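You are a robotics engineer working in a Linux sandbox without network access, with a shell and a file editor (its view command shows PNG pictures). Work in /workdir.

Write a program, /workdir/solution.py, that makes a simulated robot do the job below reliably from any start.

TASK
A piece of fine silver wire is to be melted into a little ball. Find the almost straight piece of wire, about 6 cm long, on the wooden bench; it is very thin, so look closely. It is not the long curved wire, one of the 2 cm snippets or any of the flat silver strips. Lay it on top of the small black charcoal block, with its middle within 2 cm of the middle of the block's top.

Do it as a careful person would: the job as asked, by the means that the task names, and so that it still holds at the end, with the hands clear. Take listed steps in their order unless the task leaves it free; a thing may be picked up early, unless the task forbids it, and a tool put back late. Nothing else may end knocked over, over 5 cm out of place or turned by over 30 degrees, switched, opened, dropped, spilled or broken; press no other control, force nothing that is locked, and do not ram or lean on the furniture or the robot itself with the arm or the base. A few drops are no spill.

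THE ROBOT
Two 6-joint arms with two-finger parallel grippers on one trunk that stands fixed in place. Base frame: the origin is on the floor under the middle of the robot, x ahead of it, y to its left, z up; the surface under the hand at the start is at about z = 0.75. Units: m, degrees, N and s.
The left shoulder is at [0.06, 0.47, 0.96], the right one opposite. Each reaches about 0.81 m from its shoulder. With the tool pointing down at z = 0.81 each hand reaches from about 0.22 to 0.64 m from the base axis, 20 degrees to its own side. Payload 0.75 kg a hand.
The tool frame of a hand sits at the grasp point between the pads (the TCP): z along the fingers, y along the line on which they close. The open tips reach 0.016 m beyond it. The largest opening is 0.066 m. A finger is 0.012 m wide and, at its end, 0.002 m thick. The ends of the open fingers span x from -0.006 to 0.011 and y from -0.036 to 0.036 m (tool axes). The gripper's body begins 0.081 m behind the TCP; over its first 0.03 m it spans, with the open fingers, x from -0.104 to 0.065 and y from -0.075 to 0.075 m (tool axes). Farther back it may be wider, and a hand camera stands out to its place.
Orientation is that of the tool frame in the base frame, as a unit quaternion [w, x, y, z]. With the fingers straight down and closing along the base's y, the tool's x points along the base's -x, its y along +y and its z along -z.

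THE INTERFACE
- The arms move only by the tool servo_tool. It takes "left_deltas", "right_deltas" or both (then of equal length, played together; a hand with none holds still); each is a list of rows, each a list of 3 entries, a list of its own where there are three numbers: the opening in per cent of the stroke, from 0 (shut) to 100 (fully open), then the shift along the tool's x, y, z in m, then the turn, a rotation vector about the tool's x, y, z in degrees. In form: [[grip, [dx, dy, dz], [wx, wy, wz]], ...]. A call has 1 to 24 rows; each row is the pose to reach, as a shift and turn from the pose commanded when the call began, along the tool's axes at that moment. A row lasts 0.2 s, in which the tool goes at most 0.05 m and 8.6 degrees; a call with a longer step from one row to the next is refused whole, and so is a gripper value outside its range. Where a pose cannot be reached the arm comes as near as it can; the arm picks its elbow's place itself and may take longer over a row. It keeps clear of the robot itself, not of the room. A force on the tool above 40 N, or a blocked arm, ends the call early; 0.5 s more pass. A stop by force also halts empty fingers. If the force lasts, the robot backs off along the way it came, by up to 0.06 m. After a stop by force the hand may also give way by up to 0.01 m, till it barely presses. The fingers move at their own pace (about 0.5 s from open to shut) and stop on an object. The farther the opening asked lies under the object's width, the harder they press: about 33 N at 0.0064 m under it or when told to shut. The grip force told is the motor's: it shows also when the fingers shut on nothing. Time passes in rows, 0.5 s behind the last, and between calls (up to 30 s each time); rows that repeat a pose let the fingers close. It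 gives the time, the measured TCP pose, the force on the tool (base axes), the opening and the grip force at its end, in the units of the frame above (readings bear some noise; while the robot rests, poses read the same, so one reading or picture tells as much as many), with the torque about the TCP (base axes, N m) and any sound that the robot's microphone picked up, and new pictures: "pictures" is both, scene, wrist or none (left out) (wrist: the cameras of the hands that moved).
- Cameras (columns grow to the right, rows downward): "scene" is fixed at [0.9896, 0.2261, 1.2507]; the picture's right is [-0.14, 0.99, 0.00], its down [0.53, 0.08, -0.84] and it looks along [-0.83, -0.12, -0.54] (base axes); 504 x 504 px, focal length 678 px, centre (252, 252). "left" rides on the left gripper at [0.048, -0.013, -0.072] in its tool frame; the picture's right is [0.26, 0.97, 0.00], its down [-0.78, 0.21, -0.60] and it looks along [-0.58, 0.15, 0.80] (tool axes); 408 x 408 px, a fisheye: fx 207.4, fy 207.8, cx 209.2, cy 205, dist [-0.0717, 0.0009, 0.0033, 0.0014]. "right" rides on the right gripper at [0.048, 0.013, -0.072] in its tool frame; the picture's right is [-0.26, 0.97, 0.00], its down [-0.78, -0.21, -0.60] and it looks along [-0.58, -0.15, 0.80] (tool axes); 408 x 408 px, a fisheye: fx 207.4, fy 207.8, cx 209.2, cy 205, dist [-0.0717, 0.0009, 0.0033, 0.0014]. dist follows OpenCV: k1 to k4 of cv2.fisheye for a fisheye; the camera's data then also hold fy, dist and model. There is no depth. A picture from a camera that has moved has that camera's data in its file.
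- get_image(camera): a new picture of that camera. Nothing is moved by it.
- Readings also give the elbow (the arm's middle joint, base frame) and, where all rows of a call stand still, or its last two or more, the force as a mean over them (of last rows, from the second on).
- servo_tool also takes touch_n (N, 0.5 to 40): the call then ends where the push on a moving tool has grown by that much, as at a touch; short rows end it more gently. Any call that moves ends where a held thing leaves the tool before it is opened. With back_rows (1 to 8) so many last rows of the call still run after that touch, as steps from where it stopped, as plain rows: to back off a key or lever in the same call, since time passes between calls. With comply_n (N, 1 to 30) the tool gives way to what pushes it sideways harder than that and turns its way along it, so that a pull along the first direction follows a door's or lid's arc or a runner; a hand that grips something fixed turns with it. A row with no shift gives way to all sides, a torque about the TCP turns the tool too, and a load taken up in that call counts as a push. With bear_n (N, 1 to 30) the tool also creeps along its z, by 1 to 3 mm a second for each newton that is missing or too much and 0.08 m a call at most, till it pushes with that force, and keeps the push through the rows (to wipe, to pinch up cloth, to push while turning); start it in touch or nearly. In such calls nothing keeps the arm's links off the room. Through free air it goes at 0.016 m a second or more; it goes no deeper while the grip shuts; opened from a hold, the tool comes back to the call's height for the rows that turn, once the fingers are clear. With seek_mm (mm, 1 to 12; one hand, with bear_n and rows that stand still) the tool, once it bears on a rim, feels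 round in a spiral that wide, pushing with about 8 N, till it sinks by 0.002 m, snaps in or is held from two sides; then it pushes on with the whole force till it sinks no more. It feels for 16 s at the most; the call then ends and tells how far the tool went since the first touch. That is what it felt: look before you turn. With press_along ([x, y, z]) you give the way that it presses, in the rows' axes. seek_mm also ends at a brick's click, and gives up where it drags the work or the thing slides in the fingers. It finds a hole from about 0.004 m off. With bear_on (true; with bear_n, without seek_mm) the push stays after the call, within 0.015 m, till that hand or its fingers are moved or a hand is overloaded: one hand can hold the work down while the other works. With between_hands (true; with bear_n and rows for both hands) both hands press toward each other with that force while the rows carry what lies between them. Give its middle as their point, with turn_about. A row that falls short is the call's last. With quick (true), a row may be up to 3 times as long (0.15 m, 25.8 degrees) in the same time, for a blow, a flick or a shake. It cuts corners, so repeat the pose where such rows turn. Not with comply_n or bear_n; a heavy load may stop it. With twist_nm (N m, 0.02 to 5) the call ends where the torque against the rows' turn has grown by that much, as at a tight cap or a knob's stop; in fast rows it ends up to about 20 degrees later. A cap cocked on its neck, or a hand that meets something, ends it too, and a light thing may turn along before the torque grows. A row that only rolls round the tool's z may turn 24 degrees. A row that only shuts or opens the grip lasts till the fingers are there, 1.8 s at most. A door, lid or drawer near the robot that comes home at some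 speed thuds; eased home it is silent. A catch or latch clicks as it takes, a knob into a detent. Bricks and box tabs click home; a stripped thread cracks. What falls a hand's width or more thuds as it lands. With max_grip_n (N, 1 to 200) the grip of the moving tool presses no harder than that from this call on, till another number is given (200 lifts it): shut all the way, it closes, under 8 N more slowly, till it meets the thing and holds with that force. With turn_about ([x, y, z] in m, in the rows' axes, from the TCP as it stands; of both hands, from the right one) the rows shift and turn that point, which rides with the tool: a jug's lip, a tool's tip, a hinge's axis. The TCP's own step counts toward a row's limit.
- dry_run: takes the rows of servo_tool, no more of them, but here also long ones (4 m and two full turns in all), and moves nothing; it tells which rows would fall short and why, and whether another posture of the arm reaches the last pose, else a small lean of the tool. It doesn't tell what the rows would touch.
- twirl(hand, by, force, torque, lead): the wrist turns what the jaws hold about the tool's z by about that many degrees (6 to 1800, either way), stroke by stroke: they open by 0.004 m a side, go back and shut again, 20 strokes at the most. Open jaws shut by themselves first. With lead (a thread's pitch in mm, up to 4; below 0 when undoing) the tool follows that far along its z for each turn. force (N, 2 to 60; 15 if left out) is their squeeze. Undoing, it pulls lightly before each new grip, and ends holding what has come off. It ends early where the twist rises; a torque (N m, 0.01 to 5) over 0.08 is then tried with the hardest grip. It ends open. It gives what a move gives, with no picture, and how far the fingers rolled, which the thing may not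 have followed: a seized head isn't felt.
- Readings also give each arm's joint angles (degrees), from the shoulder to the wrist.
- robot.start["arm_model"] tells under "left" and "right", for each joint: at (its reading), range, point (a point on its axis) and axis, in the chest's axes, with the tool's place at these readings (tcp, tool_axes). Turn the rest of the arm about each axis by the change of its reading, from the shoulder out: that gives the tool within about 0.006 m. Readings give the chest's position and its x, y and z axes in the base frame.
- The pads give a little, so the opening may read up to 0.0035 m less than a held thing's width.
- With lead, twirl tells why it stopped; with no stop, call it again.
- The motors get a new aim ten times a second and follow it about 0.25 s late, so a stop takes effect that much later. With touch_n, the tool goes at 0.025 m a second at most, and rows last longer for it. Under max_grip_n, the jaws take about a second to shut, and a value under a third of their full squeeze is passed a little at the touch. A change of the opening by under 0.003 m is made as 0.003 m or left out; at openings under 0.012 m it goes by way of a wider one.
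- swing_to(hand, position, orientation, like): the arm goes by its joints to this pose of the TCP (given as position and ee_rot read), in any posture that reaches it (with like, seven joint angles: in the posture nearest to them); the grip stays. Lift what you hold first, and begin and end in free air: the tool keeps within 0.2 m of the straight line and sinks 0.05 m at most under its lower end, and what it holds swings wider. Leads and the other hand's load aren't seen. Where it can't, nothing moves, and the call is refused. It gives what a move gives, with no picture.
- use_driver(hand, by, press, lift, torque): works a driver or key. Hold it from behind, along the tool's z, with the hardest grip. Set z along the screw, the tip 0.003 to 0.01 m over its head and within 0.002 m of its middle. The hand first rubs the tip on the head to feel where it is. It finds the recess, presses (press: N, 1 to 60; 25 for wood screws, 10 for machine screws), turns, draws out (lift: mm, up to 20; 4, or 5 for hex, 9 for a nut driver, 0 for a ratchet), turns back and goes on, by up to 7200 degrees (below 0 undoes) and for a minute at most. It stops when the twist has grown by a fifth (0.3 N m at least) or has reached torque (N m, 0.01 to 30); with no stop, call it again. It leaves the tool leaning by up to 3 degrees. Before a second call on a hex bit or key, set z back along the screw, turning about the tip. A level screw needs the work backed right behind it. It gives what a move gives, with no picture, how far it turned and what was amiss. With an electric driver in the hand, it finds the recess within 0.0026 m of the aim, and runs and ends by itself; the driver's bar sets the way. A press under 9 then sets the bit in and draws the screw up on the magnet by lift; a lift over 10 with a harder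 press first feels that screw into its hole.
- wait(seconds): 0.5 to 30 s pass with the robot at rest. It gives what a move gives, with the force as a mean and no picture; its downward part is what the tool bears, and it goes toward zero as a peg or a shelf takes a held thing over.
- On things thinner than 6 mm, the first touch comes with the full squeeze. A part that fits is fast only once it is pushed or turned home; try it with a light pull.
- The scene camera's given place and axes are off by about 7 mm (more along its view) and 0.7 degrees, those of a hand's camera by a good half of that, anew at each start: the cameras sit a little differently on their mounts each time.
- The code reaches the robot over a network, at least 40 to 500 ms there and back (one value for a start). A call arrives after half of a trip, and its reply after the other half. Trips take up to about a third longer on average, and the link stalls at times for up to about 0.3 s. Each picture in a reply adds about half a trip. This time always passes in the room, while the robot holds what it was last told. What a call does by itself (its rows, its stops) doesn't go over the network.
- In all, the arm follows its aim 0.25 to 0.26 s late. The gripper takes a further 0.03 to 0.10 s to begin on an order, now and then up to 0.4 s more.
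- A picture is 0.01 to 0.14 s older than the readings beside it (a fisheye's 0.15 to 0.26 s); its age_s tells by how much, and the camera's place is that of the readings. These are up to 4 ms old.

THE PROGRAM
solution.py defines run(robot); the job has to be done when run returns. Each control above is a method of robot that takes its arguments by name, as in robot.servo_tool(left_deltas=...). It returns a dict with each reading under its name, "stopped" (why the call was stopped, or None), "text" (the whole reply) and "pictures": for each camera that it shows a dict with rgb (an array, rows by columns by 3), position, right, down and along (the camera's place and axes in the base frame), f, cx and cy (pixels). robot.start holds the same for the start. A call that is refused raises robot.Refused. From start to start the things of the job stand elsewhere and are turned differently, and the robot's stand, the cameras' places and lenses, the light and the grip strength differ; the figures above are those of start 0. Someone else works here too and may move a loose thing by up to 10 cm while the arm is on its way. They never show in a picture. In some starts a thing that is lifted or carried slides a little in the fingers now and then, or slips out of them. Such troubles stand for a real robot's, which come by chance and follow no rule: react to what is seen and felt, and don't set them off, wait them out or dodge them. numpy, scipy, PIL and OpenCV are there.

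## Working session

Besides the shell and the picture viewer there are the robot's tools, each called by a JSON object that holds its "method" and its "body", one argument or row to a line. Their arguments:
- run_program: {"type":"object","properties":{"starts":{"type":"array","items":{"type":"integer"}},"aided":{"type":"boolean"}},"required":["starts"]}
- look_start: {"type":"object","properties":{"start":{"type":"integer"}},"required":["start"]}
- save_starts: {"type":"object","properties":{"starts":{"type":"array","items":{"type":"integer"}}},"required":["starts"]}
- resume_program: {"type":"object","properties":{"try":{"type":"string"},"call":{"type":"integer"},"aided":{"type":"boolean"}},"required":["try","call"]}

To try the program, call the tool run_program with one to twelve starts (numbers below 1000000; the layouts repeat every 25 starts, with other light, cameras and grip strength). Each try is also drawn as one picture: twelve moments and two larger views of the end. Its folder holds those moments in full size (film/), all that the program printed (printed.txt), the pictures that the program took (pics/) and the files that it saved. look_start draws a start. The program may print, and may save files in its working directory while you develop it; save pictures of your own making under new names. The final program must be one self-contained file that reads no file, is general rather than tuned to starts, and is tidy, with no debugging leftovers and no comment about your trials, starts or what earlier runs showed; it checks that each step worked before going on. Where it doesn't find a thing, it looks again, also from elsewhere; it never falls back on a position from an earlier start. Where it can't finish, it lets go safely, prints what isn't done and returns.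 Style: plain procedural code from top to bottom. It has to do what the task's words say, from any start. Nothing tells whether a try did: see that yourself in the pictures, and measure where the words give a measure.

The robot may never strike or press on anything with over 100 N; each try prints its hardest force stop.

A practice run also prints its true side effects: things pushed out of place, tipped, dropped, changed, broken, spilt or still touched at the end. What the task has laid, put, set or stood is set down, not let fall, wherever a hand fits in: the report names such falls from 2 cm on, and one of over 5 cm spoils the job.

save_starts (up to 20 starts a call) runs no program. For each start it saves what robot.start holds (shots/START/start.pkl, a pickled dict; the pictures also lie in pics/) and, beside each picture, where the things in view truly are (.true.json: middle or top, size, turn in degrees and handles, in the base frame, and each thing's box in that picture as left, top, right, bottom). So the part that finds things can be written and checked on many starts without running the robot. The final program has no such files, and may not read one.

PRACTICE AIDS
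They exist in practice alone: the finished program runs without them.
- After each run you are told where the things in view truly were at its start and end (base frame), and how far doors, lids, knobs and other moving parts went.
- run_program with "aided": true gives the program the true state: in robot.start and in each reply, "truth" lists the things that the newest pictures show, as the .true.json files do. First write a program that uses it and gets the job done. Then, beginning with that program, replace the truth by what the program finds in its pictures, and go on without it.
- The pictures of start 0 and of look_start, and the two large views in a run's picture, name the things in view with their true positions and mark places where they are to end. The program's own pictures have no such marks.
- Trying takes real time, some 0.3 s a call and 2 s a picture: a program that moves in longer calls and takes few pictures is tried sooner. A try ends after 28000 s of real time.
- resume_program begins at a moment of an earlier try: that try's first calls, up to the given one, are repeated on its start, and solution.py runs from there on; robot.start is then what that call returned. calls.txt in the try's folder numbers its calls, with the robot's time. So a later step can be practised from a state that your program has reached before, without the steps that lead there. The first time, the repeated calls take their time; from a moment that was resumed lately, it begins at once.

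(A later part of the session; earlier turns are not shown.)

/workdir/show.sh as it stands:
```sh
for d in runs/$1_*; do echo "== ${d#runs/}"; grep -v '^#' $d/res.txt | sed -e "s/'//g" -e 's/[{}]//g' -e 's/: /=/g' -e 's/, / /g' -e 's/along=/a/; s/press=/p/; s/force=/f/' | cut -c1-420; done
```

```bash
cd /workdir; sed -i 's/cut -c1-220/cut -c1-420/' show.sh; bash show.sh 020
```

```text
== 020_start2
flat 1 a0 p1 f6 post=25 lean=0 8.0/0.1 z18.7 F9 w0 t0 | off 0.1 0.4 rot 0.2 -0.1 | SHUT 0.6/1.9 z18.8 F6 w1 t20 | POST 0.0/0.4 z19.0 F3 w0 t3 | 0.0/0.5 z19.2 F6 w0 t2 | 0.0/0.0 z19.5 F-4 w0 t0 | UP 0.0/0.1 z45.2 F-9 w0 t0 
flat 1 a0 p1 f6 post=12 lean=0 8.0/0.0 z18.9 F9 w0 t0 | off -0.3 -0.4 rot -0.0 -0.0 | SHUT 0.0/0.0 z18.9 F7 w0 t0 | POST 0.0/0.0 z18.8 F15 w0 t0 | 0.0/0.0 z18.9 F6 w0 t0 | 0.0/0.0 z19.2 F-3 w0 t0 | UP 0.0/0.0 z43.6 F-9 w0 t0 
flat 1 a-4 p1 f6 post=25 lean=0 7.7/0.0 z19.2 F6 w0 t0 | off -1.8 -0.8 rot -0.4 0.3 | SHUT 0.0/1.4 z19.0 F10 w2 t70 | POST 0.0/1.3 z19.0 F4 w2 t70 | 0.0/0.9 z19.2 F6 w2 t66 | 0.0/0.1 z19.3 F-5 w2 t69 | UP 0.0/0.0 z45.4 F-10 w0 t0 
flat 1 a0 p1 f6 post=12 lean=0 8.0/0.0 z18.8 F8 w0 t0 | off 0.3 -0.5 rot 0.1 -0.2 | SHUT 0.3/1.6 z19.2 F8 w2 t70 | POST 0.3/2.0 z19.0 F13 w2 t70 | 0.3/1.4 z19.3 F7 w2 t70 | 0.0/0.7 z19.6 F-3 w2 t72 | UP 0.0/0.0 z42.1 F-10 w0 t1 
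flat 1 a0 p1 f6 post=25 lean=0 8.0/0.0 z18.8 F8 w0 t0 | off -1.1 -0.4 rot 0.1 -0.1 | SHUT 0.0/0.9 z19.4 F4 w1 t4 | POST 0.6/2.1 z18.9 F32 w1 t5 | 0.0/0.1 z19.6 F6 w0 t1 | 0.0/0.0 z19.7 F-2 w0 t0 | UP 0.0/0.0 z42.1 F-10 w0 t0 
flat 1 a0 p1 f6 post=12 lean=5 8.0/0.0 z18.8 F9 w0 t0 | off -0.7 -0.6 rot -0.1 -0.1 | SHUT 0.0/0.8 z19.4 F6 w2 t78 | POST 0.0/1.4 z18.9 F15 w2 t73 | 0.0/0.6 z19.1 F8 w2 t73 | 0.0/0.2 z19.2 F-2 w2 t77 | UP 0.0/0.1 z41.6 F-10 w3 t119 
FLIP -1 a4 p1 f6 post=12 lean=5 8.0/0.1 z19.3 F8 w0 t180 | off 0.3 -0.3 rot 0.1 0.1 | SHUT 0.0/0.1 z20.1 F1 w0 t180 | POST 0.0/0.1 z19.3 F18 w0 t180 | 0.0/0.7 z19.4 F3 w0 t180 | 0.0/0.0 z19.4 F-3 w0 t180 | UP 0.0/0.1 z42.7 F-10 w0 t180 
FLIP -1 a0 p1 f6 post=12 lean=5 8.0/0.0 z19.4 F8 w0 t180 | off 0.3 -0.3 rot 0.0 -0.1 | SHUT 0.0/26.1 z19.4 F9 w0 t180 | POST 0.0/25.6 z19.4 F16 w0 t180 | 0.0/25.4 z19.4 F6 w0 t180 | 0.0/25.6 z19.5 F-4 w0 t0 | UP 0.0/25.8 z42.4 F-9 w0 t0 
flat 1 a-4 p1 f6 post=25 lean=0 8.0/0.0 z18.7 F9 w0 t0 | off 0.8 -0.1 rot 0.1 -0.3 | SHUT 0.6/1.7 z18.6 F7 w0 t0 | POST 0.6/2.1 z18.6 F30 w1 t17 | 0.6/2.0 z18.7 F6 w1 t17 | 0.6/1.7 z19.0 F-4 w1 t20 | UP 0.6/2.5 z44.1 F-8 w26 t20 HELD
flat 1 a0 p1 f6 post=12 lean=5 8.3/0.2 z19.1 F9 w0 t0 | off 1.4 0.6 rot 0.2 -0.4 | SHUT 0.0/25.3 z20.1 F9 w0 t0 | POST 0.0/25.3 z19.6 F17 w0 t2 | 0.0/26.4 z19.8 F5 w1 t5 | 0.0/26.0 z19.9 F-2 w1 t5 | UP 0.0/26.2 z43.9 F-10 w0 t0 
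== 020_start27
flat 1 a-4 p1 f6 post=12 lean=0 8.3/0.2 z18.8 F9 w0 t0 | off -2.5 -0.4 rot 0.1 0.4 | SHUT 0.9/1.8 z18.9 F9 w0 t0 | POST 0.9/1.5 z18.8 F16 w0 t0 | 0.9/1.0 z18.9 F5 w0 t0 | 0.7/0.9 z19.3 F-0 w1 t28 | UP 0.5/0.1 z44.1 F-10 w0 t0 
flat 1 a-4 p1 f6 post=25 lean=0 8.7/0.4 z18.7 F8 w0 t0 | off 0.2 0.2 rot 0.2 -0.2 | SHUT 0.0/20.6 z19.4 F8 w0 t1 | POST 0.0/0.2 z19.5 F-0 w0 t0 | 0.0/0.2 z19.1 F3 w0 t0 | 0.0/0.0 z19.2 F-5 w0 t0 | UP 0.0/0.0 z45.2 F-10 w0 t0 
flat 1 a4 p1 f6 post=12 lean=0 8.0/0.2 z18.7 F8 w0 t0 | off 1.0 0.8 rot 0.1 0.2 | SHUT 0.7/0.6 z18.8 F7 w1 t20 | POST 0.7/1.0 z18.6 F16 w2 t20 | 0.7/1.2 z18.9 F8 w1 t21 | 0.7/1.2 z19.1 F0 w2 t68 | UP 0.2/0.0 z39.0 F-9 w2 t63 
flat 1 a0 p1 f6 post=12 lean=0 8.5/0.1 z18.8 F8 w0 t0 | off 0.9 0.4 rot 0.2 -0.0 | SHUT 0.0/20.1 z19.5 F8 w0 t1 | POST 0.0/20.2 z19.3 F16 w0 t3 | 0.0/20.7 z19.5 F7 w0 t2 | 0.0/20.1 z19.9 F-1 w0 t0 | UP 0.0/20.2 z42.7 F-10 w0 t0 
flat 1 a0 p1 f6 post=25 lean=5 8.0/0.5 z18.7 F8 w0 t0 | off 0.9 -0.0 rot 0.1 -0.2 | SHUT 0.7/0.8 z18.8 F5 w1 t24 | POST 0.7/1.1 z18.3 F0 w2 t19 | 0.7/1.1 z18.8 F3 w2 t24 | 0.7/1.2 z18.5 F-4 w2 t23 | UP 0.7/1.1 z43.6 F-9 w27 t23 HELD
flat 1 a-4 p1 f6 post=25 lean=0 8.5/0.2 z18.7 F9 w0 t0 | off -1.1 0.8 rot -0.1 0.0 | SHUT 0.0/20.4 z19.3 F1 w1 t5 | POST 0.0/20.5 z19.1 F4 w0 t2 | 0.0/20.5 z19.3 F6 w0 t1 | 0.0/20.5 z19.3 F-4 w0 t1 | UP 0.0/20.2 z45.4 F-9 w0 t0 
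flat 1 a-4 p1 f6 post=25 lean=0 8.0/0.1 z18.8 F7 w0 t0 | off -1.1 -0.3 rot 0.1 0.4 | SHUT 0.7/1.2 z19.1 F6 w1 t20 | POST 0.7/1.4 z18.7 F34 w5 t131 | 0.7/1.6 z18.7 F5 w5 t131 | 0.7/1.3 z19.1 F-3 w6 t130 | UP 0.7/1.4 z40.9 F-9 w27 t130 HELD
FLIP -1 a0 p1 f6 post=25 lean=5 9.0/0.4 z18.5 F7 w0 t180 | off 0.3 0.6 rot 0.2 0.1 | SHUT 0.0/19.9 z19.0 F8 w1 t175 | POST 0.0/20.5 z18.7 F5 w0 t180 | 0.0/20.7 z18.8 F8 w0 t180 | 0.0/20.1 z18.8 F-5 w0 t180 | UP 0.0/19.9 z46.4 F-9 w0 t180 
FLIP -1 a0 p1 f6 post=12 lean=5 8.0/0.2 z18.5 F10 w0 t180 | off 2.6 -1.2 rot 0.0 -0.6 | SHUT 0.5/0.5 z18.9 F8 w1 t175 | POST 0.7/1.4 z18.7 F17 w1 t175 | 0.5/0.4 z18.9 F7 w1 t175 | 0.2/0.1 z19.2 F-2 w0 t180 | UP 0.2/0.1 z43.2 F-9 w0 t180 
FLIP -1 a0 p1 f6 post=25 lean=5 8.5/0.1 z18.7 F8 w0 t180 | off 0.3 -0.7 rot 0.0 -0.2 | SHUT 0.0/21.8 z18.8 F9 w1 t161 | POST 0.0/20.4 z18.5 F34 w0 t0 | 0.0/20.9 z18.6 F2 w0 t0 | 0.0/20.1 z18.7 F-4 w0 t0 | UP 0.0/20.6 z44.7 F-9 w0 t0 
== 020_start28
flat 1 a-7 p1 f6 lean=48 7.8/0.1 z17.9 F7 w0 t0 | off -1.1 -0.7 rot -0.2 0.3 | SHUT 0.6/1.9 z18.3 F5 w1 t18 | 0.6/1.9 z18.3 F5 w1 t18 | 0.0/0.8 z18.2 F-6 w2 t68 | UP 0.0/0.1 z46.5 F-11 w2 t62 
flat 1 a0 p1 f6 lean=48 8.1/0.0 z17.8 F9 w0 t0 | off 1.8 1.4 rot 0.0 -0.3 | SHUT 0.3/1.3 z18.0 F6 w0 t3 | 0.3/2.0 z18.0 F5 w0 t2 | 0.6/1.6 z17.8 F-3 w1 t17 | UP 0.0/0.1 z45.6 F-11 w0 t0 
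flat 1 a7 p1 f6 lean=48 8.1/0.1 z18.1 F10 w0 t0 | off 0.8 0.3 rot 0.0 0.4 | SHUT 0.6/1.8 z18.0 F6 w5 t153 | 0.6/1.5 z18.0 F5 w5 t154 | 0.6/1.4 z17.9 F-6 w5 t154 | UP 0.6/1.4 z44.1 F-11 w31 t153 HELD
FLIP -1 a-7 p1 f6 lean=48 8.1/0.1 z18.0 F8 w0 t180 | off -0.5 -1.2 rot 0.0 -0.5 | SHUT 0.0/21.2 z17.9 F8 w0 t180 | 0.0/21.6 z17.9 F8 w0 t180 | 0.0/21.3 z18.1 F-6 w0 t180 | UP 0.0/21.2 z42.0 F-12 w0 t180 
FLIP -1 a-7 p1 f6 lean=48 8.1/0.5 z17.9 F11 w0 t180 | off 2.1 -0.7 rot 0.2 -0.1 | SHUT 0.0/0.1 z18.4 F8 w2 t112 | 0.0/0.1 z18.4 F8 w2 t112 | 0.0/0.0 z18.2 F-2 w2 t113 | UP 0.0/0.1 z44.9 F-12 w0 t180 
FLIP -1 a0 p1 f6 lean=48 8.1/0.1 z17.7 F7 w0 t180 | off -0.0 -0.1 rot 0.4 0.2 | SHUT 0.0/0.1 z18.8 F8 w0 t180 | 0.3/0.1 z18.7 F7 w0 t179 | 0.3/0.1 z18.3 F-7 w0 t179 | UP 0.0/0.1 z45.2 F-12 w0 t180 
FLIP -1 a0 p1 f6 lean=48 8.4/0.1 z17.9 F9 w0 t180 | off 1.4 -0.3 rot 0.2 0.4 | SHUT 0.6/0.1 z17.9 F10 w0 t177 | 0.6/0.4 z17.9 F8 w0 t180 | 0.6/0.1 z17.9 F-6 w0 t180 | UP 0.6/0.0 z44.5 F-12 w0 t180 
FLIP -1 a0 p1 f6 lean=48 7.3/0.3 z17.9 F8 w0 t180 | off -0.4 0.7 rot 0.1 0.2 | SHUT 0.0/0.2 z18.5 F7 w0 t179 | 0.0/0.0 z18.5 F8 w0 t179 | 0.0/0.1 z17.8 F-5 w0 t180 | UP 0.0/0.1 z45.3 F-12 w0 t180 
FLIP -1 a0 p1 f6 lean=35 7.8/0.1 z17.9 F7 w0 t180 | off 1.6 -0.5 rot -0.1 -0.2 | SHUT 0.0/0.6 z18.3 F7 w0 t177 | 0.0/0.3 z18.4 F7 w0 t178 | 0.0/0.6 z18.6 F-3 w0 t179 | UP 0.0/0.0 z42.7 F-9 w0 t180 
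FLIP -1 a7 p1 f6 lean=35 8.1/0.1 z17.8 F9 w0 t180 | off -0.3 -0.6 rot -0.1 -0.3 | SHUT 0.3/0.2 z18.3 F9 w0 t178 | 0.3/0.3 z18.3 F8 w0 t177 | 0.0/0.0 z18.5 F-2 w0 t179 | UP 0.0/0.1 z40.5 F-10 w0 t180 
== 020_start3
flat 1 a0 p1 f6 lean=48 8.0/0.0 z18.1 F10 w0 t0 | off -2.5 -0.8 rot -0.0 0.4 | SHUT 0.4/1.2 z18.2 F7 w1 t17 | 0.4/1.3 z18.2 F8 w1 t17 | 0.6/1.6 z18.1 F-4 w1 t18 | UP 0.0/0.1 z45.5 F-11 w0 t180 
FLIP -1 a0 p1 f6 lean=48 8.0/0.1 z18.2 F9 w0 t180 | off 0.6 -0.2 rot -0.1 0.2 | SHUT 0.0/0.1 z18.9 F7 w0 t180 | 0.0/0.0 z18.8 F7 w0 t180 | 0.0/0.0 z18.6 F-5 w0 t178 | UP 0.0/0.1 z46.4 F-11 w0 t180 
FLIP -1 a-7 p1 f6 lean=48 8.0/0.1 z18.1 F6 w0 t180 | off 1.9 0.3 rot 0.1 -0.2 | SHUT 0.4/1.4 z18.4 F5 w1 t163 | 0.4/1.7 z18.4 F4 w1 t163 | 0.6/1.2 z17.9 F-6 w1 t163 | UP 0.0/0.1 z46.7 F-12 w0 t180 
FLIP -1 a7 p1 f6 lean=48 8.0/0.2 z18.0 F9 w0 t180 | off 0.9 -1.1 rot 0.2 -0.5 | SHUT 0.4/0.7 z18.1 F7 w0 t179 | 0.4/1.0 z18.1 F6 w0 t179 | 0.2/0.8 z18.3 F-4 w2 t112 | UP 0.2/0.1 z45.2 F-11 w2 t118 
FLIP -1 a7 p1 f6 lean=35 8.2/0.1 z18.2 F9 w0 t180 | off 0.8 -1.0 rot 0.0 -0.1 | SHUT 0.6/1.1 z18.1 F6 w0 t179 | 0.6/1.1 z18.1 F5 w0 t179 | 0.2/0.1 z18.0 F-6 w0 t180 | UP 0.2/0.0 z43.4 F-9 w0 t180 
FLIP -1 a7 p1 f6 lean=35 8.6/0.2 z17.8 F9 w0 t180 | off 1.6 -0.5 rot -0.0 -0.6 | SHUT 0.0/25.9 z18.6 F8 w1 t175 | 0.0/25.9 z18.7 F8 w1 t176 | 0.0/25.9 z18.7 F-2 w0 t179 | UP 0.0/26.2 z41.7 F-11 w0 t180 
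FLIP -1 a-7 p1 f6 lean=35 8.0/0.1 z20.4 F6 w0 t180 | off 1.1 -0.4 rot 0.0 -0.4 | SHUT 0.0/0.0 z20.6 F6 w0 t180 | 0.0/0.1 z20.5 F6 w0 t180 | 0.0/0.1 z18.7 F-7 w0 t180 | UP 0.0/0.0 z44.9 F-9 w0 t180 
FLIP -1 a7 p1 f6 lean=48 8.0/0.1 z17.7 F7 w0 t180 | off 0.4 -0.8 rot -0.2 -0.3 | SHUT 0.6/1.6 z17.9 F5 w1 t160 | 0.6/2.0 z17.9 F6 w1 t155 | 0.0/0.2 z18.1 F-4 w0 t179 | UP 0.0/0.1 z44.7 F-12 w0 t180 
FLIP -1 a7 p1 f6 lean=48 8.2/0.9 z17.7 F10 w0 t180 | off 1.7 0.4 rot 0.2 -0.0 | SHUT 0.2/0.0 z18.2 F8 w0 t179 | 0.4/0.0 z18.3 F8 w0 t178 | 0.2/0.1 z17.9 F-5 w0 t179 | UP 0.2/0.0 z44.7 F-11 w0 t180 
FLIP -1 a0 p1 f6 lean=48 8.4/0.0 z17.7 F10 w0 t180 | off 0.7 0.0 rot 0.2 -0.3 | SHUT 0.0/25.9 z18.3 F8 w0 t180 | 0.0/26.4 z18.3 F7 w0 t179 | 0.0/25.8 z18.2 F-5 w0 t180 | UP 0.0/25.6 z45.4 F-11 w0 t180 
== 020_start38
flat 1 a-4 p1 f6 post=25 lean=0 8.3/0.3 z15.7 F6 w0 t0 | off -1.5 -0.2 rot -0.2 0.3 | SHUT 0.6/1.4 z15.8 F5 w5 t49 | POST 0.0/23.1 z16.5 F28 w0 t3 | 0.0/22.7 z16.4 F6 w0 t3 | 0.0/22.4 z16.8 F-0 w0 t0 | UP 0.0/22.2 z36.1 F-8 w0 t0 
flat 1 a-4 p1 f6 post=25 lean=0 8.3/0.6 z15.7 F7 w0 t0 | off 1.3 0.2 rot 0.1 -0.2 | SHUT 0.6/1.3 z15.8 F6 w0 t0 | POST 0.0/0.1 z16.4 F30 w0 t3 | 0.3/0.1 z15.9 F6 w6 t41 | 0.3/0.0 z16.0 F-0 w0 t180 | UP 0.3/0.0 z34.4 F-8 w0 t180 
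FLIP -1 a4 p1 f6 post=12 lean=0 8.3/0.1 z15.9 F6 w0 t180 | off 0.6 -1.2 rot -0.2 -0.1 | SHUT 0.6/0.0 z15.9 F6 w0 t180 | POST 0.0/22.8 z16.5 F15 w1 t175 | 0.0/22.6 z16.4 F7 w0 t178 | 0.0/23.0 z16.7 F0 w0 t179 | UP 0.0/22.2 z32.9 F-8 w0 t180 
FLIP -1 a-4 p1 f6 post=12 lean=5 8.0/0.6 z16.2 F8 w0 t180 | off 0.3 -0.5 rot 0.0 -0.0 | SHUT 0.6/0.6 z16.1 F8 w-750 t0 | POST 0.6/1.8 z16.0 F16 w-750 t0 | 0.6/1.3 z16.3 F6 w-750 t0 | 0.3/0.1 z16.3 F-3 w-750 t0 | UP 0.3/0.0 z37.7 F-8 w-750 t0 LOST
gone [([2.498 0.998 0.0] 95.0 0 [0.0 0.001])]
== 020_start53
flat 1 a7 p1 f6 lean=48 7.9/0.0 z17.8 F6 w0 t0 | off -0.2 0.1 rot -0.1 -0.3 | SHUT 0.3/2.1 z17.8 F4 w1 t14 | 0.3/2.0 z17.8 F4 w1 t15 | 0.4/2.1 z18.2 F-7 w1 t17 | UP 0.6/3.2 z44.7 F-11 w31 t89 HELD
flat 1 a0 p1 f6 lean=48 8.4/0.1 z18.3 F8 w0 t0 | off 1.0 -0.7 rot 0.2 -0.1 | SHUT 0.0/25.6 z18.0 F8 w0 t180 | 0.0/25.5 z18.0 F7 w0 t180 | 0.0/26.0 z18.0 F-6 w0 t180 | UP 0.0/26.2 z47.5 F-10 w0 t180 
FLIP -1 a0 p1 f6 lean=35 7.9/0.1 z18.9 F7 w0 t180 | off -0.5 -0.7 rot 0.1 0.2 | SHUT 0.3/2.2 z19.0 F5 w0 t180 | 0.3/1.7 z19.0 F4 w0 t180 | 0.3/1.8 z19.0 F-1 w0 t180 | UP 0.0/0.1 z21.9 F4 w0 t180 
FLIP -1 a-7 p1 f6 lean=48 7.9/0.0 z17.5 F10 w0 t180 | off -1.0 1.1 rot -0.1 0.0 | SHUT 0.3/1.7 z17.6 F7 w0 t179 | 0.3/1.4 z17.6 F6 w0 t179 | 0.6/2.3 z17.4 F-6 w1 t160 | UP 0.0/0.0 z42.5 F-13 w0 t180 
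no wire score=0.2964625954627991 at=array([ 0.33315679 -0.00639327  0.75      ]) heading=-52.5 side=-1 on=0.4199550747871399 beyond=0.1367582082748413
== 020_start57
PUSH a0 p1 pre=12 push=[-20 30 -30 30 -30 30 -10] step=5 7.9/0.1 z14.8 F8 w0 t0 | off -1.7 -0.8 rot -0.1 0.2 | [-9. 12.] -89.0 0 z15.1 F7 | [-8.  5.] -89.0 0 z15.0 F6 | [-10.  12.] -89.0 0 z14.9 F7 | [-9.  4.] -89.0 0 z15.1 F5 | [-10.  12.] -89.0 0 z15.0 F7 | [-10.   5.] -90.0 0 z14.9 F6 | [-10.   5.] -89.0 0 z14.9 F9
PUSH a0 p1 pre=12 push=[20 -30 30 -30 30 -30 10] step=2 7.9/0.7 z14.8 F8 w0 t0 | off -1.2 -1.0 rot -0.1 0.1 | [-6.  3.] -89.0 0 z15.0 F6 | [-8. 11.] -89.0 0 z14.9 F8 | [-5.  4.] -89.0 0 z15.1 F6 | [-7. 11.] -89.0 0 z15.0 F6 | [-6.  4.] -89.0 0 z15.0 F6 | [-8. 11.] -89.0 0 z15.1 F7 | [-8. 11.] -89.0 0 z15.1 F7
PUSH a0 p1 pre=12 push=[-20 30 -30 30 -30 30 -10] step=5 8.2/0.7 z15.1 F8 w0 t0 | off 0.7 0.9 rot 0.2 -0.0 | [-10.  12.] -88.0 0 z15.1 F6 | [-9.  4.] -88.0 0 z15.1 F4 | [-12.  12.] -89.0 0 z15.2 F7 | [-9.  4.] -88.0 0 z15.2 F4 | [-13.  12.] -89.0 0 z15.2 F8 | [-10.   5.] -88.0 0 z15.1 F3 | [-12.   9.] -88.0 0 z15.1 F8
PUSH a0 p1 pre=18 push=[20 -30 30 -30 30 -30 10] step=5 12.0/0.1 z14.9 F10 w0 t0 | off -0.5 -0.0 rot -0.1 0.4 | [-11.   2.] -87.0 0 z15.1 F6 | [-13.  14.] -88.0 0 z15.2 F6 | [-13.   2.] -87.0 0 z15.0 F5 | [-14.  14.] -88.0 1 z15.0 F7 | [-13.   2.] -88.0 0 z15.0 F4 | [-15.  14.] -88.0 0 z15.2 F9 | [-14.  14.] -88.0 0 z15.2 F8
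PUSH a0 p1 pre=18 push=[-20 30 -30 30 -30 30 -10] step=5 11.8/0.2 z14.8 F10 w0 t0 | off -1.4 -0.0 rot -0.2 0.3 | [-8. 13.] -86.0 0 z15.0 F6 | [-5.  2.] -86.0 0 z15.1 F3 | [-9. 14.] -86.0 0 z15.0 F6 | [-7.  2.] -86.0 0 z15.1 F6 | [-8. 14.] -86.0 0 z15.0 F6 | [-6.  2.] -86.0 0 z15.1 F3 | [-7.  4.] -86.0 0 z14.7 F10
PUSH a0 p1 pre=18 push=[20 -30 30 -30 30 -30 10] step=5 12.0/0.1 z14.9 F7 w0 t0 | off -0.6 0.1 rot 0.1 0.0 | [-8.  4.] -85.0 0 z15.4 F4 | [-12.  13.] -86.0 0 z15.4 F7 | [-10.   1.] -86.0 0 z15.0 F3 | [-11.  13.] -86.0 0 z15.0 F7 | [-9.  2.] -86.0 0 z15.2 F4 | [-13.  13.] -86.0 0 z15.3 F8 | [-12.  13.] -86.0 0 z15.3 F9
PUSH a0 p1 pre=18 push=[-20 30 -30 30 -30 30 -10] step=2 12.0/0.0 z14.9 F8 w0 t0 | off 1.5 0.8 rot 0.2 -0.4 | [-12.  13.] -86.0 0 z15.2 F8 | [-11.   2.] -86.0 0 z15.0 F8 | [-13.  13.] -86.0 0 z15.3 F9 | [-10.   2.] -86.0 0 z15.1 F6 | [-12.  14.] -86.0 0 z15.3 F8 | [-11.   2.] -86.0 0 z15.1 F6 | [-11.   2.] -86.0 0 z15.0 F10
PUSH a0 p1 pre=18 push=[20 -30 30 -30 30 -30 10] step=5 12.0/0.2 z15.1 F9 w0 t0 | off -0.2 0.0 rot 0.1 -0.1 | [-7.  2.] -86.0 0 z15.3 F8 | [-9. 13.] -85.0 0 z15.2 F7 | [-6.  2.] -85.0 0 z15.2 F3 | [-10.  13.] -85.0 0 z15.0 F7 | [-8.  2.] -85.0 0 z15.2 F5 | [-9. 14.] -85.0 0 z15.0 F9 | [-9. 14.] -85.0 0 z15.2 F8
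PUSH a0 p1 pre=18 push=[-20 30 -30 30 -30 30 -10] step=5 12.0/0.1 z14.9 F7 w0 t0 | off -0.7 -0.1 rot 0.2 0.1 | [-10.  13.] -85.0 0 z14.9 F8 | [-9.  2.] -85.0 0 z15.1 F3 | [-11.  14.] -85.0 0 z15.1 F6 | [-8.  2.] -85.0 0 z15.0 F3 | [-12.  14.] -85.0 0 z14.9 F8 | [-11.   2.] -85.0 0 z15.1 F4 | [-10.   3.] -85.0 0 z15.0 F11
PUSH a0 p1 pre=18 push=[20 -30 30 -30 30 -30 10] step=5 12.0/0.6 z14.7 F8 w0 t0 | off -0.6 -1.0 rot 0.0 -0.0 | [-8.  2.] -84.0 0 z15.2 F5 | [-10.  13.] -83.0 0 z15.0 F8 | [-9.  1.] -84.0 0 z14.9 F6 | [-10.  13.] -83.0 0 z15.0 F9 | [-9.  2.] -84.0 0 z15.1 F5 | [-11.  13.] -84.0 0 z15.2 F8 | [-10.  13.] -84.0 0 z15.2 F7
== 020_start7
PUSH a0 p1 pre=12 push=[-20 30 -30 30 -30 30 -10] step=5 8.0/0.4 z15.1 F7 w0 t0 | off 0.2 -0.6 rot -0.3 0.2 | [-13.  12.] -90.0 0 z15.0 F6 | [-11.   4.] -90.0 0 z15.2 F4 | [-15.  11.] -91.0 0 z15.1 F8 | [-12.   4.] -91.0 0 z14.9 F4 | [-15.  12.] -91.0 0 z15.1 F6 | [-14.   4.] -90.0 0 z14.8 F6 | [-14.   5.] -90.0 0 z14.8 F9
PUSH a0 p1 pre=18 push=[20 -30 30 -30 30 -30 10] step=2 12.0/0.1 z14.9 F8 w0 t0 | off -0.8 0.4 rot -0.1 -0.1 | [-8.  2.] -89.0 0 z15.0 F7 | [-10.  13.] -88.0 0 z15.1 F8 | [-9.  3.] -88.0 0 z15.0 F4 | [-10.  14.] -88.0 0 z15.2 F7 | [-9.  3.] -88.0 0 z15.1 F5 | [-11.  12.] -88.0 0 z15.1 F7 | [-10.  12.] -88.0 0 z15.1 F6
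PUSH a0 p1 pre=18 push=[-20 30 -30 30 -30 30 -10] step=2 12.2/0.4 z15.0 F8 w0 t0 | off -0.5 -0.2 rot 0.1 0.1 | [-14.  13.] -88.0 0 z15.2 F10 | [-13.   3.] -88.0 0 z15.1 F6 | [-15.  14.] -89.0 0 z15.3 F6 | [-13.   2.] -89.0 0 z15.0 F5 | [-15.  14.] -89.0 0 z15.4 F6 | [-13.   2.] -89.0 0 z15.1 F5 | [-13.   3.] -89.0 0 z15.1 F10
PUSH a0 p1 pre=18 push=[20 -30 30 -30 30 -30 10] step=2 12.2/0.3 z14.9 F6 w0 t0 | off -0.5 -0.1 rot -0.1 0.2 | [-11.   2.] -88.0 0 z15.0 F6 | [-13.  14.] -88.0 0 z15.3 F9 | [-11.   3.] -88.0 0 z15.1 F5 | [-13.  13.] -88.0 0 z15.0 F8 | [-12.   3.] -88.0 0 z15.0 F5 | [-13.  14.] -88.0 0 z15.2 F10 | [-14.  13.] -88.0 0 z15.3 F7
PUSH a0 p1 pre=12 push=[-20 30 -30 30 -30 30 -10] step=2 8.0/0.1 z17.2 F5 w0 t0 | off -0.1 1.0 rot 0.2 -0.1 | [-17.  19.] -88.0 0 z15.0 F10 | [-14.  15.] -88.0 0 z15.1 F9 | [-16.  24.] -88.0 0 z15.5 F9 | [-14.  14.] -88.0 0 z15.1 F6 | [-16.  26.] -88.0 0 z15.4 F9 | [-14.  16.] -88.0 0 z15.2 F5 | [-14.  16.] -88.0 0 z15.1 F10
PUSH a0 p1 pre=18 push=[20 -30 30 -30 30 -30 10] step=5 12.0/0.1 z15.1 F9 w0 t0 | off -0.8 -0.6 rot 0.1 0.0 | [-10.   2.] -87.0 0 z15.1 F5 | [-12.  13.] -88.0 0 z15.2 F6 | [-9.  1.] -88.0 0 z15.2 F4 | [-11.  13.] -88.0 0 z15.2 F6 | [-10.   2.] -88.0 0 z15.1 F4 | [-12.  13.] -88.0 0 z15.3 F8 | [-12.  13.] -88.0 0 z15.3 F5
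no wire score=0.3175469636917114 at=array([0.40963117 0.19841378 0.75      ]) heading=-51.5 side=-1 on=0.40334588289260864 beyond=0.08905446529388428
== 020_start8
flat 1 a0 p1 f6 post=25 lean=5 7.8/0.1 z15.1 F6 w0 t0 | off 2.6 0.5 rot 0.1 -0.2 | SHUT 0.5/2.6 z15.0 F7 w2 t21 | POST 0.5/3.1 z15.0 F25 w2 t26 | 0.5/2.5 z15.1 F4 w2 t26 | 0.5/2.6 z14.8 F-0 w2 t25 | UP 0.5/2.5 z31.8 F-8 w20 t23 HELD
flat 1 a0 p1 f6 post=12 lean=0 7.8/0.1 z14.8 F7 w0 t0 | off -0.2 0.0 rot -0.1 -0.2 | SHUT 0.5/2.5 z14.8 F6 w1 t20 | POST 0.5/2.7 z14.8 F15 w1 t20 | 0.0/0.8 z15.1 F1 w2 t68 | 0.0/0.0 z15.6 F-4 w2 t116 | UP 0.0/0.0 z43.5 F-7 w0 t180 
FLIP -1 a0 p1 f6 post=12 lean=5 8.3/0.6 z15.1 F6 w0 t180 | off 0.4 -1.5 rot 0.3 -0.1 | SHUT 0.5/1.0 z15.0 F7 w1 t157 | POST 0.5/0.6 z15.3 F16 w2 t109 | 0.5/0.6 z15.5 F5 w2 t114 | 0.5/1.1 z15.4 F1 w2 t115 | UP 0.3/0.0 z30.4 F-8 w0 t180 
FLIP -1 a4 p1 f6 post=12 lean=0 8.8/0.3 z14.7 F7 w0 t180 | off 2.8 -1.5 rot 0.5 -0.4 | SHUT 0.0/26.0 z14.7 F9 w0 t180 | POST 0.0/25.4 z14.6 F17 w0 t180 | 0.0/25.2 z14.7 F5 w0 t180 | 0.0/25.9 z14.6 F-2 w0 t180 | UP 0.0/26.2 z33.2 F-8 w0 t180 
FLIP -1 a0 p1 f6 post=12 lean=0 8.3/1.6 z14.7 F6 w0 t180 | off -0.6 -0.9 rot 0.3 0.2 | SHUT 0.0/25.9 z14.8 F5 w0 t180 | POST 0.0/26.4 z14.7 F16 w0 t180 | 0.0/26.0 z14.7 F5 w0 t180 | 0.0/25.5 z14.7 F-1 w0 t180 | UP 0.0/25.5 z34.4 F-8 w0 t180 
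FLIP -1 a-4 p1 f6 post=12 lean=5 7.8/0.0 z15.1 F6 w0 t180 | off -1.0 0.2 rot -0.2 0.0 | SHUT 0.5/3.1 z14.8 F6 w1 t154 | POST 0.5/3.6 z15.3 F16 w1 t159 | 0.5/2.9 z14.9 F5 w0 t180 | 0.5/3.1 z14.7 F-2 w0 t177 | UP 0.0/0.1 z30.5 F1 w2 t137 
FLIP -1 a0 p1 f6 post=25 lean=0 7.8/0.1 z14.5 F8 w2 t137 | off -0.4 -0.4 rot -0.2 -0.3 | SHUT 0.5/3.6 z14.7 F6 w4 t119 | POST 0.8/5.0 z14.6 F27 w4 t120 | 0.5/4.2 z14.7 F5 w4 t119 | 0.5/4.2 z14.8 F-1 w4 t118 | UP 0.5/3.5 z35.1 F-7 w24 t117 HELD
FLIP -1 a4 p1 f6 post=25 lean=0 7.8/0.1 z14.3 F7 w2 t124 | off 2.1 -0.6 rot -0.0 -0.3 | SHUT 0.5/3.2 z14.6 F7 w3 t161 | POST 0.5/4.5 z14.5 F27 w3 t164 | 0.5/3.2 z14.6 F5 w3 t164 | 0.5/3.7 z14.5 F-1 w3 t163 | UP 0.5/3.1 z34.7 F-8 w23 t162 HELD
FLIP -1 a0 p1 f6 post=25 lean=0 7.8/0.1 z14.6 F6 w1 t178 | off 0.3 -1.2 rot 0.1 -0.3 | SHUT 0.5/3.2 z14.7 F5 w2 t160 | POST 0.8/3.2 z14.7 F0 w2 t91 | 0.8/3.4 z14.7 F5 w3 t91 | 0.8/3.2 z14.6 F-4 w3 t90 | UP 0.0/0.1 z25.6 F-1 w3 t115 
no wire score=0.24105118215084076 at=array([0.56419947 0.1646486  0.75      ]) heading=-92.5 side=1 on=0.29394906759262085 beyond=0.07116642594337463
```

```bash
cd /workdir; ls; wc -l *.py; cat vis.py
```

```text
cases.py
exp1.py
exp10.py
exp11.py
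exp12.py
exp13.py
exp14.py
exp2.py
exp3.py
exp4.py
exp5.py
exp6.py
exp7.py
exp8.py
exp9.py
exp_common.py
pics
runs
shots
show.sh
solution.py
start0
t_tips.py
tmp
tools.py
vis.py
    5 cases.py
   24 exp1.py
   42 exp10.py
   43 exp11.py
   46 exp12.py
   50 exp13.py
   62 exp14.py
   31 exp2.py
   26 exp3.py
   36 exp4.py
   11 exp5.py
   48 exp6.py
    6 exp7.py
   16 exp8.py
    9 exp9.py
   91 exp_common.py
  297 solution.py
   44 t_tips.py
   28 tools.py
  139 vis.py
 1054 total
import numpy as np, cv2
from scipy.spatial.transform import Rotation
from scipy.optimize import least_squares
BENCH_Z=0.75
def turn(v): return Rotation.from_rotvec(v).as_matrix()
def make_view(p):
    axes=Rotation.from_matrix(np.array([p['right'],p['down'],p['along']],float).T).as_matrix()
    return dict(rgb=np.asarray(p['rgb']),at=np.array(p['position'],float),axes=axes,f=np.array([p['f'],p.get('fy',p['f'])]),
                c=np.array([p['cx'],p['cy']])-0.5,dist=np.array(p['dist']) if p.get('model')=='fisheye' else None)
def project(view,P):
    q=(P-view['at'])@view['axes']
    r=np.hypot(q[...,0],q[...,1])+1e-9
    th=np.arctan2(r,q[...,2])
    if view['dist'] is None: rad=np.tan(np.minimum(th,1.4))
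    else: rad=th*np.polyval(np.r_[view['dist'][::-1],1],np.minimum(th,1.6)**2)
    return q[...,:2]*(rad/r)[...,None]*view['f']+view['c']
def rays(view,uv):
    m=(np.asarray(uv,float)-view['c'])/view['f']
    r=np.hypot(m[...,0],m[...,1])+1e-9
    if view['dist'] is None: th=np.arctan(r)
    else:
        th=r
        for _ in range(12): th=r/np.polyval(np.r_[view['dist'][::-1],1],np.minimum(th,1.6)**2)
    return np.concatenate([m*(np.sin(th)/r)[...,None],np.cos(th)[...,None]],-1)@view['axes'].T
def sample(view,img,P,interp=cv2.INTER_LINEAR):
    uv=project(view,P).astype(np.float32)
    return cv2.remap(img,uv[...,0],uv[...,1],interp)
def grid(x0,x1,y0,y1,step,z=BENCH_Z):
    X,Y=np.meshgrid(np.arange(x0,x1,step),np.arange(y0,y1,step),indexing='ij')
    return np.dstack([X,Y,np.full_like(X,z)])
MAP=grid(0.2,0.75,-0.25,0.42,0.001)
def blur(a,s): return cv2.GaussianBlur(a,(0,0),s)
def disc(r): return cv2.getStructuringElement(cv2.MORPH_ELLIPSE,(2*r+1,2*r+1))
def wood_mask(view):
    lg=np.log(blur(view['rgb'].astype(np.float32),0.8)+4)
    feat=np.dstack([lg.mean(2),lg[...,0]-lg[...,2],lg[...,1]-(lg[...,0]+lg[...,2])/2])
    s=sample(view,feat,grid(0.3,0.58,-0.08,0.24,0.004)).reshape(-1,3)
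    s=s[s[:,0]>np.percentile(s[:,0],90)-0.7]
    m=np.median(s,0)
    d=feat-m
    view['feat']=feat; view['wood_colour']=m
    return ((d[...,0]>-0.5)&(d[...,0]<0.5)&(np.abs(d[...,1])<0.3)&(np.abs(d[...,2])<0.08)).astype(np.uint8)
def grain(view):
    if 'wood' not in view: view['wood']=wood_mask(view)
    inner=cv2.erode(view['wood'],disc(2)).astype(np.float32)
    uv=project(view,MAP).astype(np.float32)
    g=cv2.remap(view['feat'][...,0],uv[...,0],uv[...,1],cv2.INTER_LINEAR)
    m=(cv2.remap(inner,uv[...,0],uv[...,1],cv2.INTER_LINEAR)>0.99).astype(np.float32)
    d=MAP-view['at']; dist=np.linalg.norm(d,axis=2)
    m*=dist**2/np.abs(d[...,2])/view['f'][0]<0.0035
    sm=lambda a,s: blur(a*m,s)/(blur(m,s)+1e-4)
    h=sm(g,1.0)-sm(g,5.0)
    h=np.clip(h/np.sqrt(sm(h*h,8)+1e-5),-2,2)*m
    return h,m
def register(view,ref,reaches=(35,12,5,3),verbose=False):
    view=dict(view); at0,axes0=view['at'],view['axes']
    for reach in reaches:
        h,m=grain(view)
        half=24 if reach>8 else 16
        A=[];B=[];W=[]
        gx,gy=np.gradient(h)
        e=half+reach
        for i in range(e,h.shape[0]-e,16):
            for j in range(e,h.shape[1]-e,16):
                box=np.s_[i-half:i+half+1,j-half:j+half+1]
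                if m[box].mean()<0.6 or ref[1][box].mean()<0.5: continue
                c=cv2.matchTemplate(ref[0][i-e:i+e+1,j-e:j+e+1],h[box],cv2.TM_CCORR)/np.sqrt((h[box]**2).sum()*h[box].size*0.8)
                a,b=np.unravel_index(c.argmax(),c.shape)
                if c[a,b]<0.3 or min(a,b)==0 or max(a,b)==2*reach: continue
                caa=2*c[a,b]-c[a-1,b]-c[a+1,b]+1e-6; cbb=2*c[a,b]-c[a,b-1]-c[a,b+1]+1e-6
                da=(c[a+1,b]-c[a-1,b])/2/caa; db=(c[a,b+1]-c[a,b-1])/2/cbb
                A.append(MAP[i,j]); B.append(MAP[i,j,:2]+0.001*np.array([a+da-reach,b+db-reach])); W.append(np.sqrt([caa,cbb])*c[a,b])
        if len(A)<8: return None
        A=np.array(A);B=np.array(B);W=np.array(W); W/=np.median(W)
        local=(A-view['at'])@view['axes']
        def misses(x):
            d=local@(turn(x[3:])@axes0).T; at=at0+x[:3]
            return at[:2]+d[:,:2]*((BENCH_Z-at[2])/d[:,2:])-B
        x=np.r_[view['at']-at0,Rotation.from_matrix(view['axes']@axes0.T).as_rotvec()]
        for s in (reach*0.0004,reach*0.0002,max(reach*0.0001,0.0005)):
            x=least_squares(lambda x:np.r_[(misses(x)*W).ravel()/s,x[:3]/0.015,x[3:]/0.08],x,loss='cauchy',x_scale=[.01]*3+[.05]*3).x
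        view['at']=at0+x[:3]; view['axes']=turn(x[3:])@axes0
        err=np.linalg.norm(misses(x),axis=1)
        view['agree']=int((err<0.0015).sum()); view['tried']=len(A)
        if verbose: print(reach,len(A),view['agree'],np.round(np.median(err)*1000,2),np.round(x[:3]*1000,1),np.round(np.degrees(x[3:]),2))
    return view

WIRE_LENGTH=0.058; WIRE_BOW=0.0024
STEP=0.0005
def unit(deg): return np.array([np.cos(np.radians(deg)),np.sin(np.radians(deg)),0.0])
def line_evidence(view,centre,reach,heading,z=BENCH_Z):
    """rows across, columns along heading"""
    t=np.arange(-reach,reach+STEP/2,STEP)
    P=np.array([centre[0],centre[1],z])+t[:,None,None]*unit(heading+90)+t[None,:,None]*unit(heading)
    return P
def flat_view(view,centre,reach,z=BENCH_Z):
    t=np.arange(-reach,reach+STEP/2,STEP)
    P=np.array([centre[0],centre[1],z])+t[:,None,None]*unit(90)+t[None,:,None]*unit(0)
    lum=np.log(view['rgb'].astype(np.float32).mean(2)+6)
    if 'wood' not in view: view['wood']=wood_mask(view)
    ok=(view['feat'][...,0]>view['wood_colour'][0]-0.7).astype(np.float32)
    return sample(view,lum,P,cv2.INTER_CUBIC),sample(view,ok,P)
def wire_candidates(view,centre,reach,count=5,headings=np.arange(-90,90,2.5),dbg=None):
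    L,ok=flat_view(view,centre,reach)
    n=L.shape[0]; mid=(n-1)/2
    pixel=np.linalg.norm(view['at']-[centre[0],centre[1],BENCH_Z])/view['f'][0]
    d=int(np.clip(round(1.7*pixel/STEP),3,5))
    found=[]
    best=np.full((n,n),-9,np.float32)
    for heading in headings:
        M=cv2.getRotationMatrix2D((mid,mid),float(heading),1)
        l=cv2.warpAffine(L,M,(n,n),flags=cv2.INTER_CUBIC,borderMode=cv2.BORDER_REPLICATE)
        m=cv2.warpAffine(ok,M,(n,n))
        s=cv2.blur(l,(7,1)); a,b=np.roll(s,d,0),np.roll(s,-d,0)
        a2,b2=np.roll(s,d+3,0),np.roll(s,-d-3,0)
        lo=np.minimum(np.minimum(a,b),np.minimum(a2,b2)+0.04); hi=np.maximum(np.maximum(a,b),np.maximum(a2,b2)-0.04)
        e=np.maximum(lo-l,l-hi)
        e=cv2.dilate(e,np.ones((2,5),np.uint8))
        e=np.clip(e/0.2,0,1)*np.roll(m,d+3,0)*np.roll(m,-d-3,0)
        e=cv2.blur(e,(10,1))
        for side in (1,-1):
            def part(u,off=0): 
                return np.roll(e,(-int(round(side*WIRE_BOW*(2*u/WIRE_LENGTH)**2/STEP))+off,-int(round(u/STEP))),(0,1))
            parts=[part(u) for u in (np.arange(12)-5.5)*WIRE_LENGTH/12]
            thirds=[sum(parts[i:i+3])/3 for i in range(0,12,3)]
            on=0.5*sum(thirds)/4+0.5*np.minimum.reduce(thirds)
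            beside=(np.roll(on,6,0)+np.roll(on,-6,0)+np.roll(on,9,0)+np.roll(on,-9,0))/4
            beyond=np.maximum(*[cv2.dilate((part(k*0.0335)+part(k*0.0385))/2,np.ones((3,1),np.uint8)) for k in (1,-1)])
            score=on-beside-0.5*np.maximum(beyond-beside,0)
            for _ in range(3):
                i,j=np.unravel_index(score.argmax(),score.shape)
                p=np.array([centre[0],centre[1],BENCH_Z])+(i-mid)*STEP*unit(heading+90)+(j-mid)*STEP*unit(heading)
                found.append(dict(score=float(score[i,j]),at=p,heading=heading,side=side,on=float(on[i,j]),beyond=float(beyond[i,j])))
                score[max(i-8,0):i+8,max(j-60,0):j+60]=-9
    found.sort(key=lambda w:-w['score']); out=[]
    for w in found:
        if all(abs((w['at']-o['at'])@unit(o['heading']+90))>0.005 or np.linalg.norm(w['at']-o['at'])>0.04 for o in out): out.append(w)
        if len(out)==count: break
    return out
```

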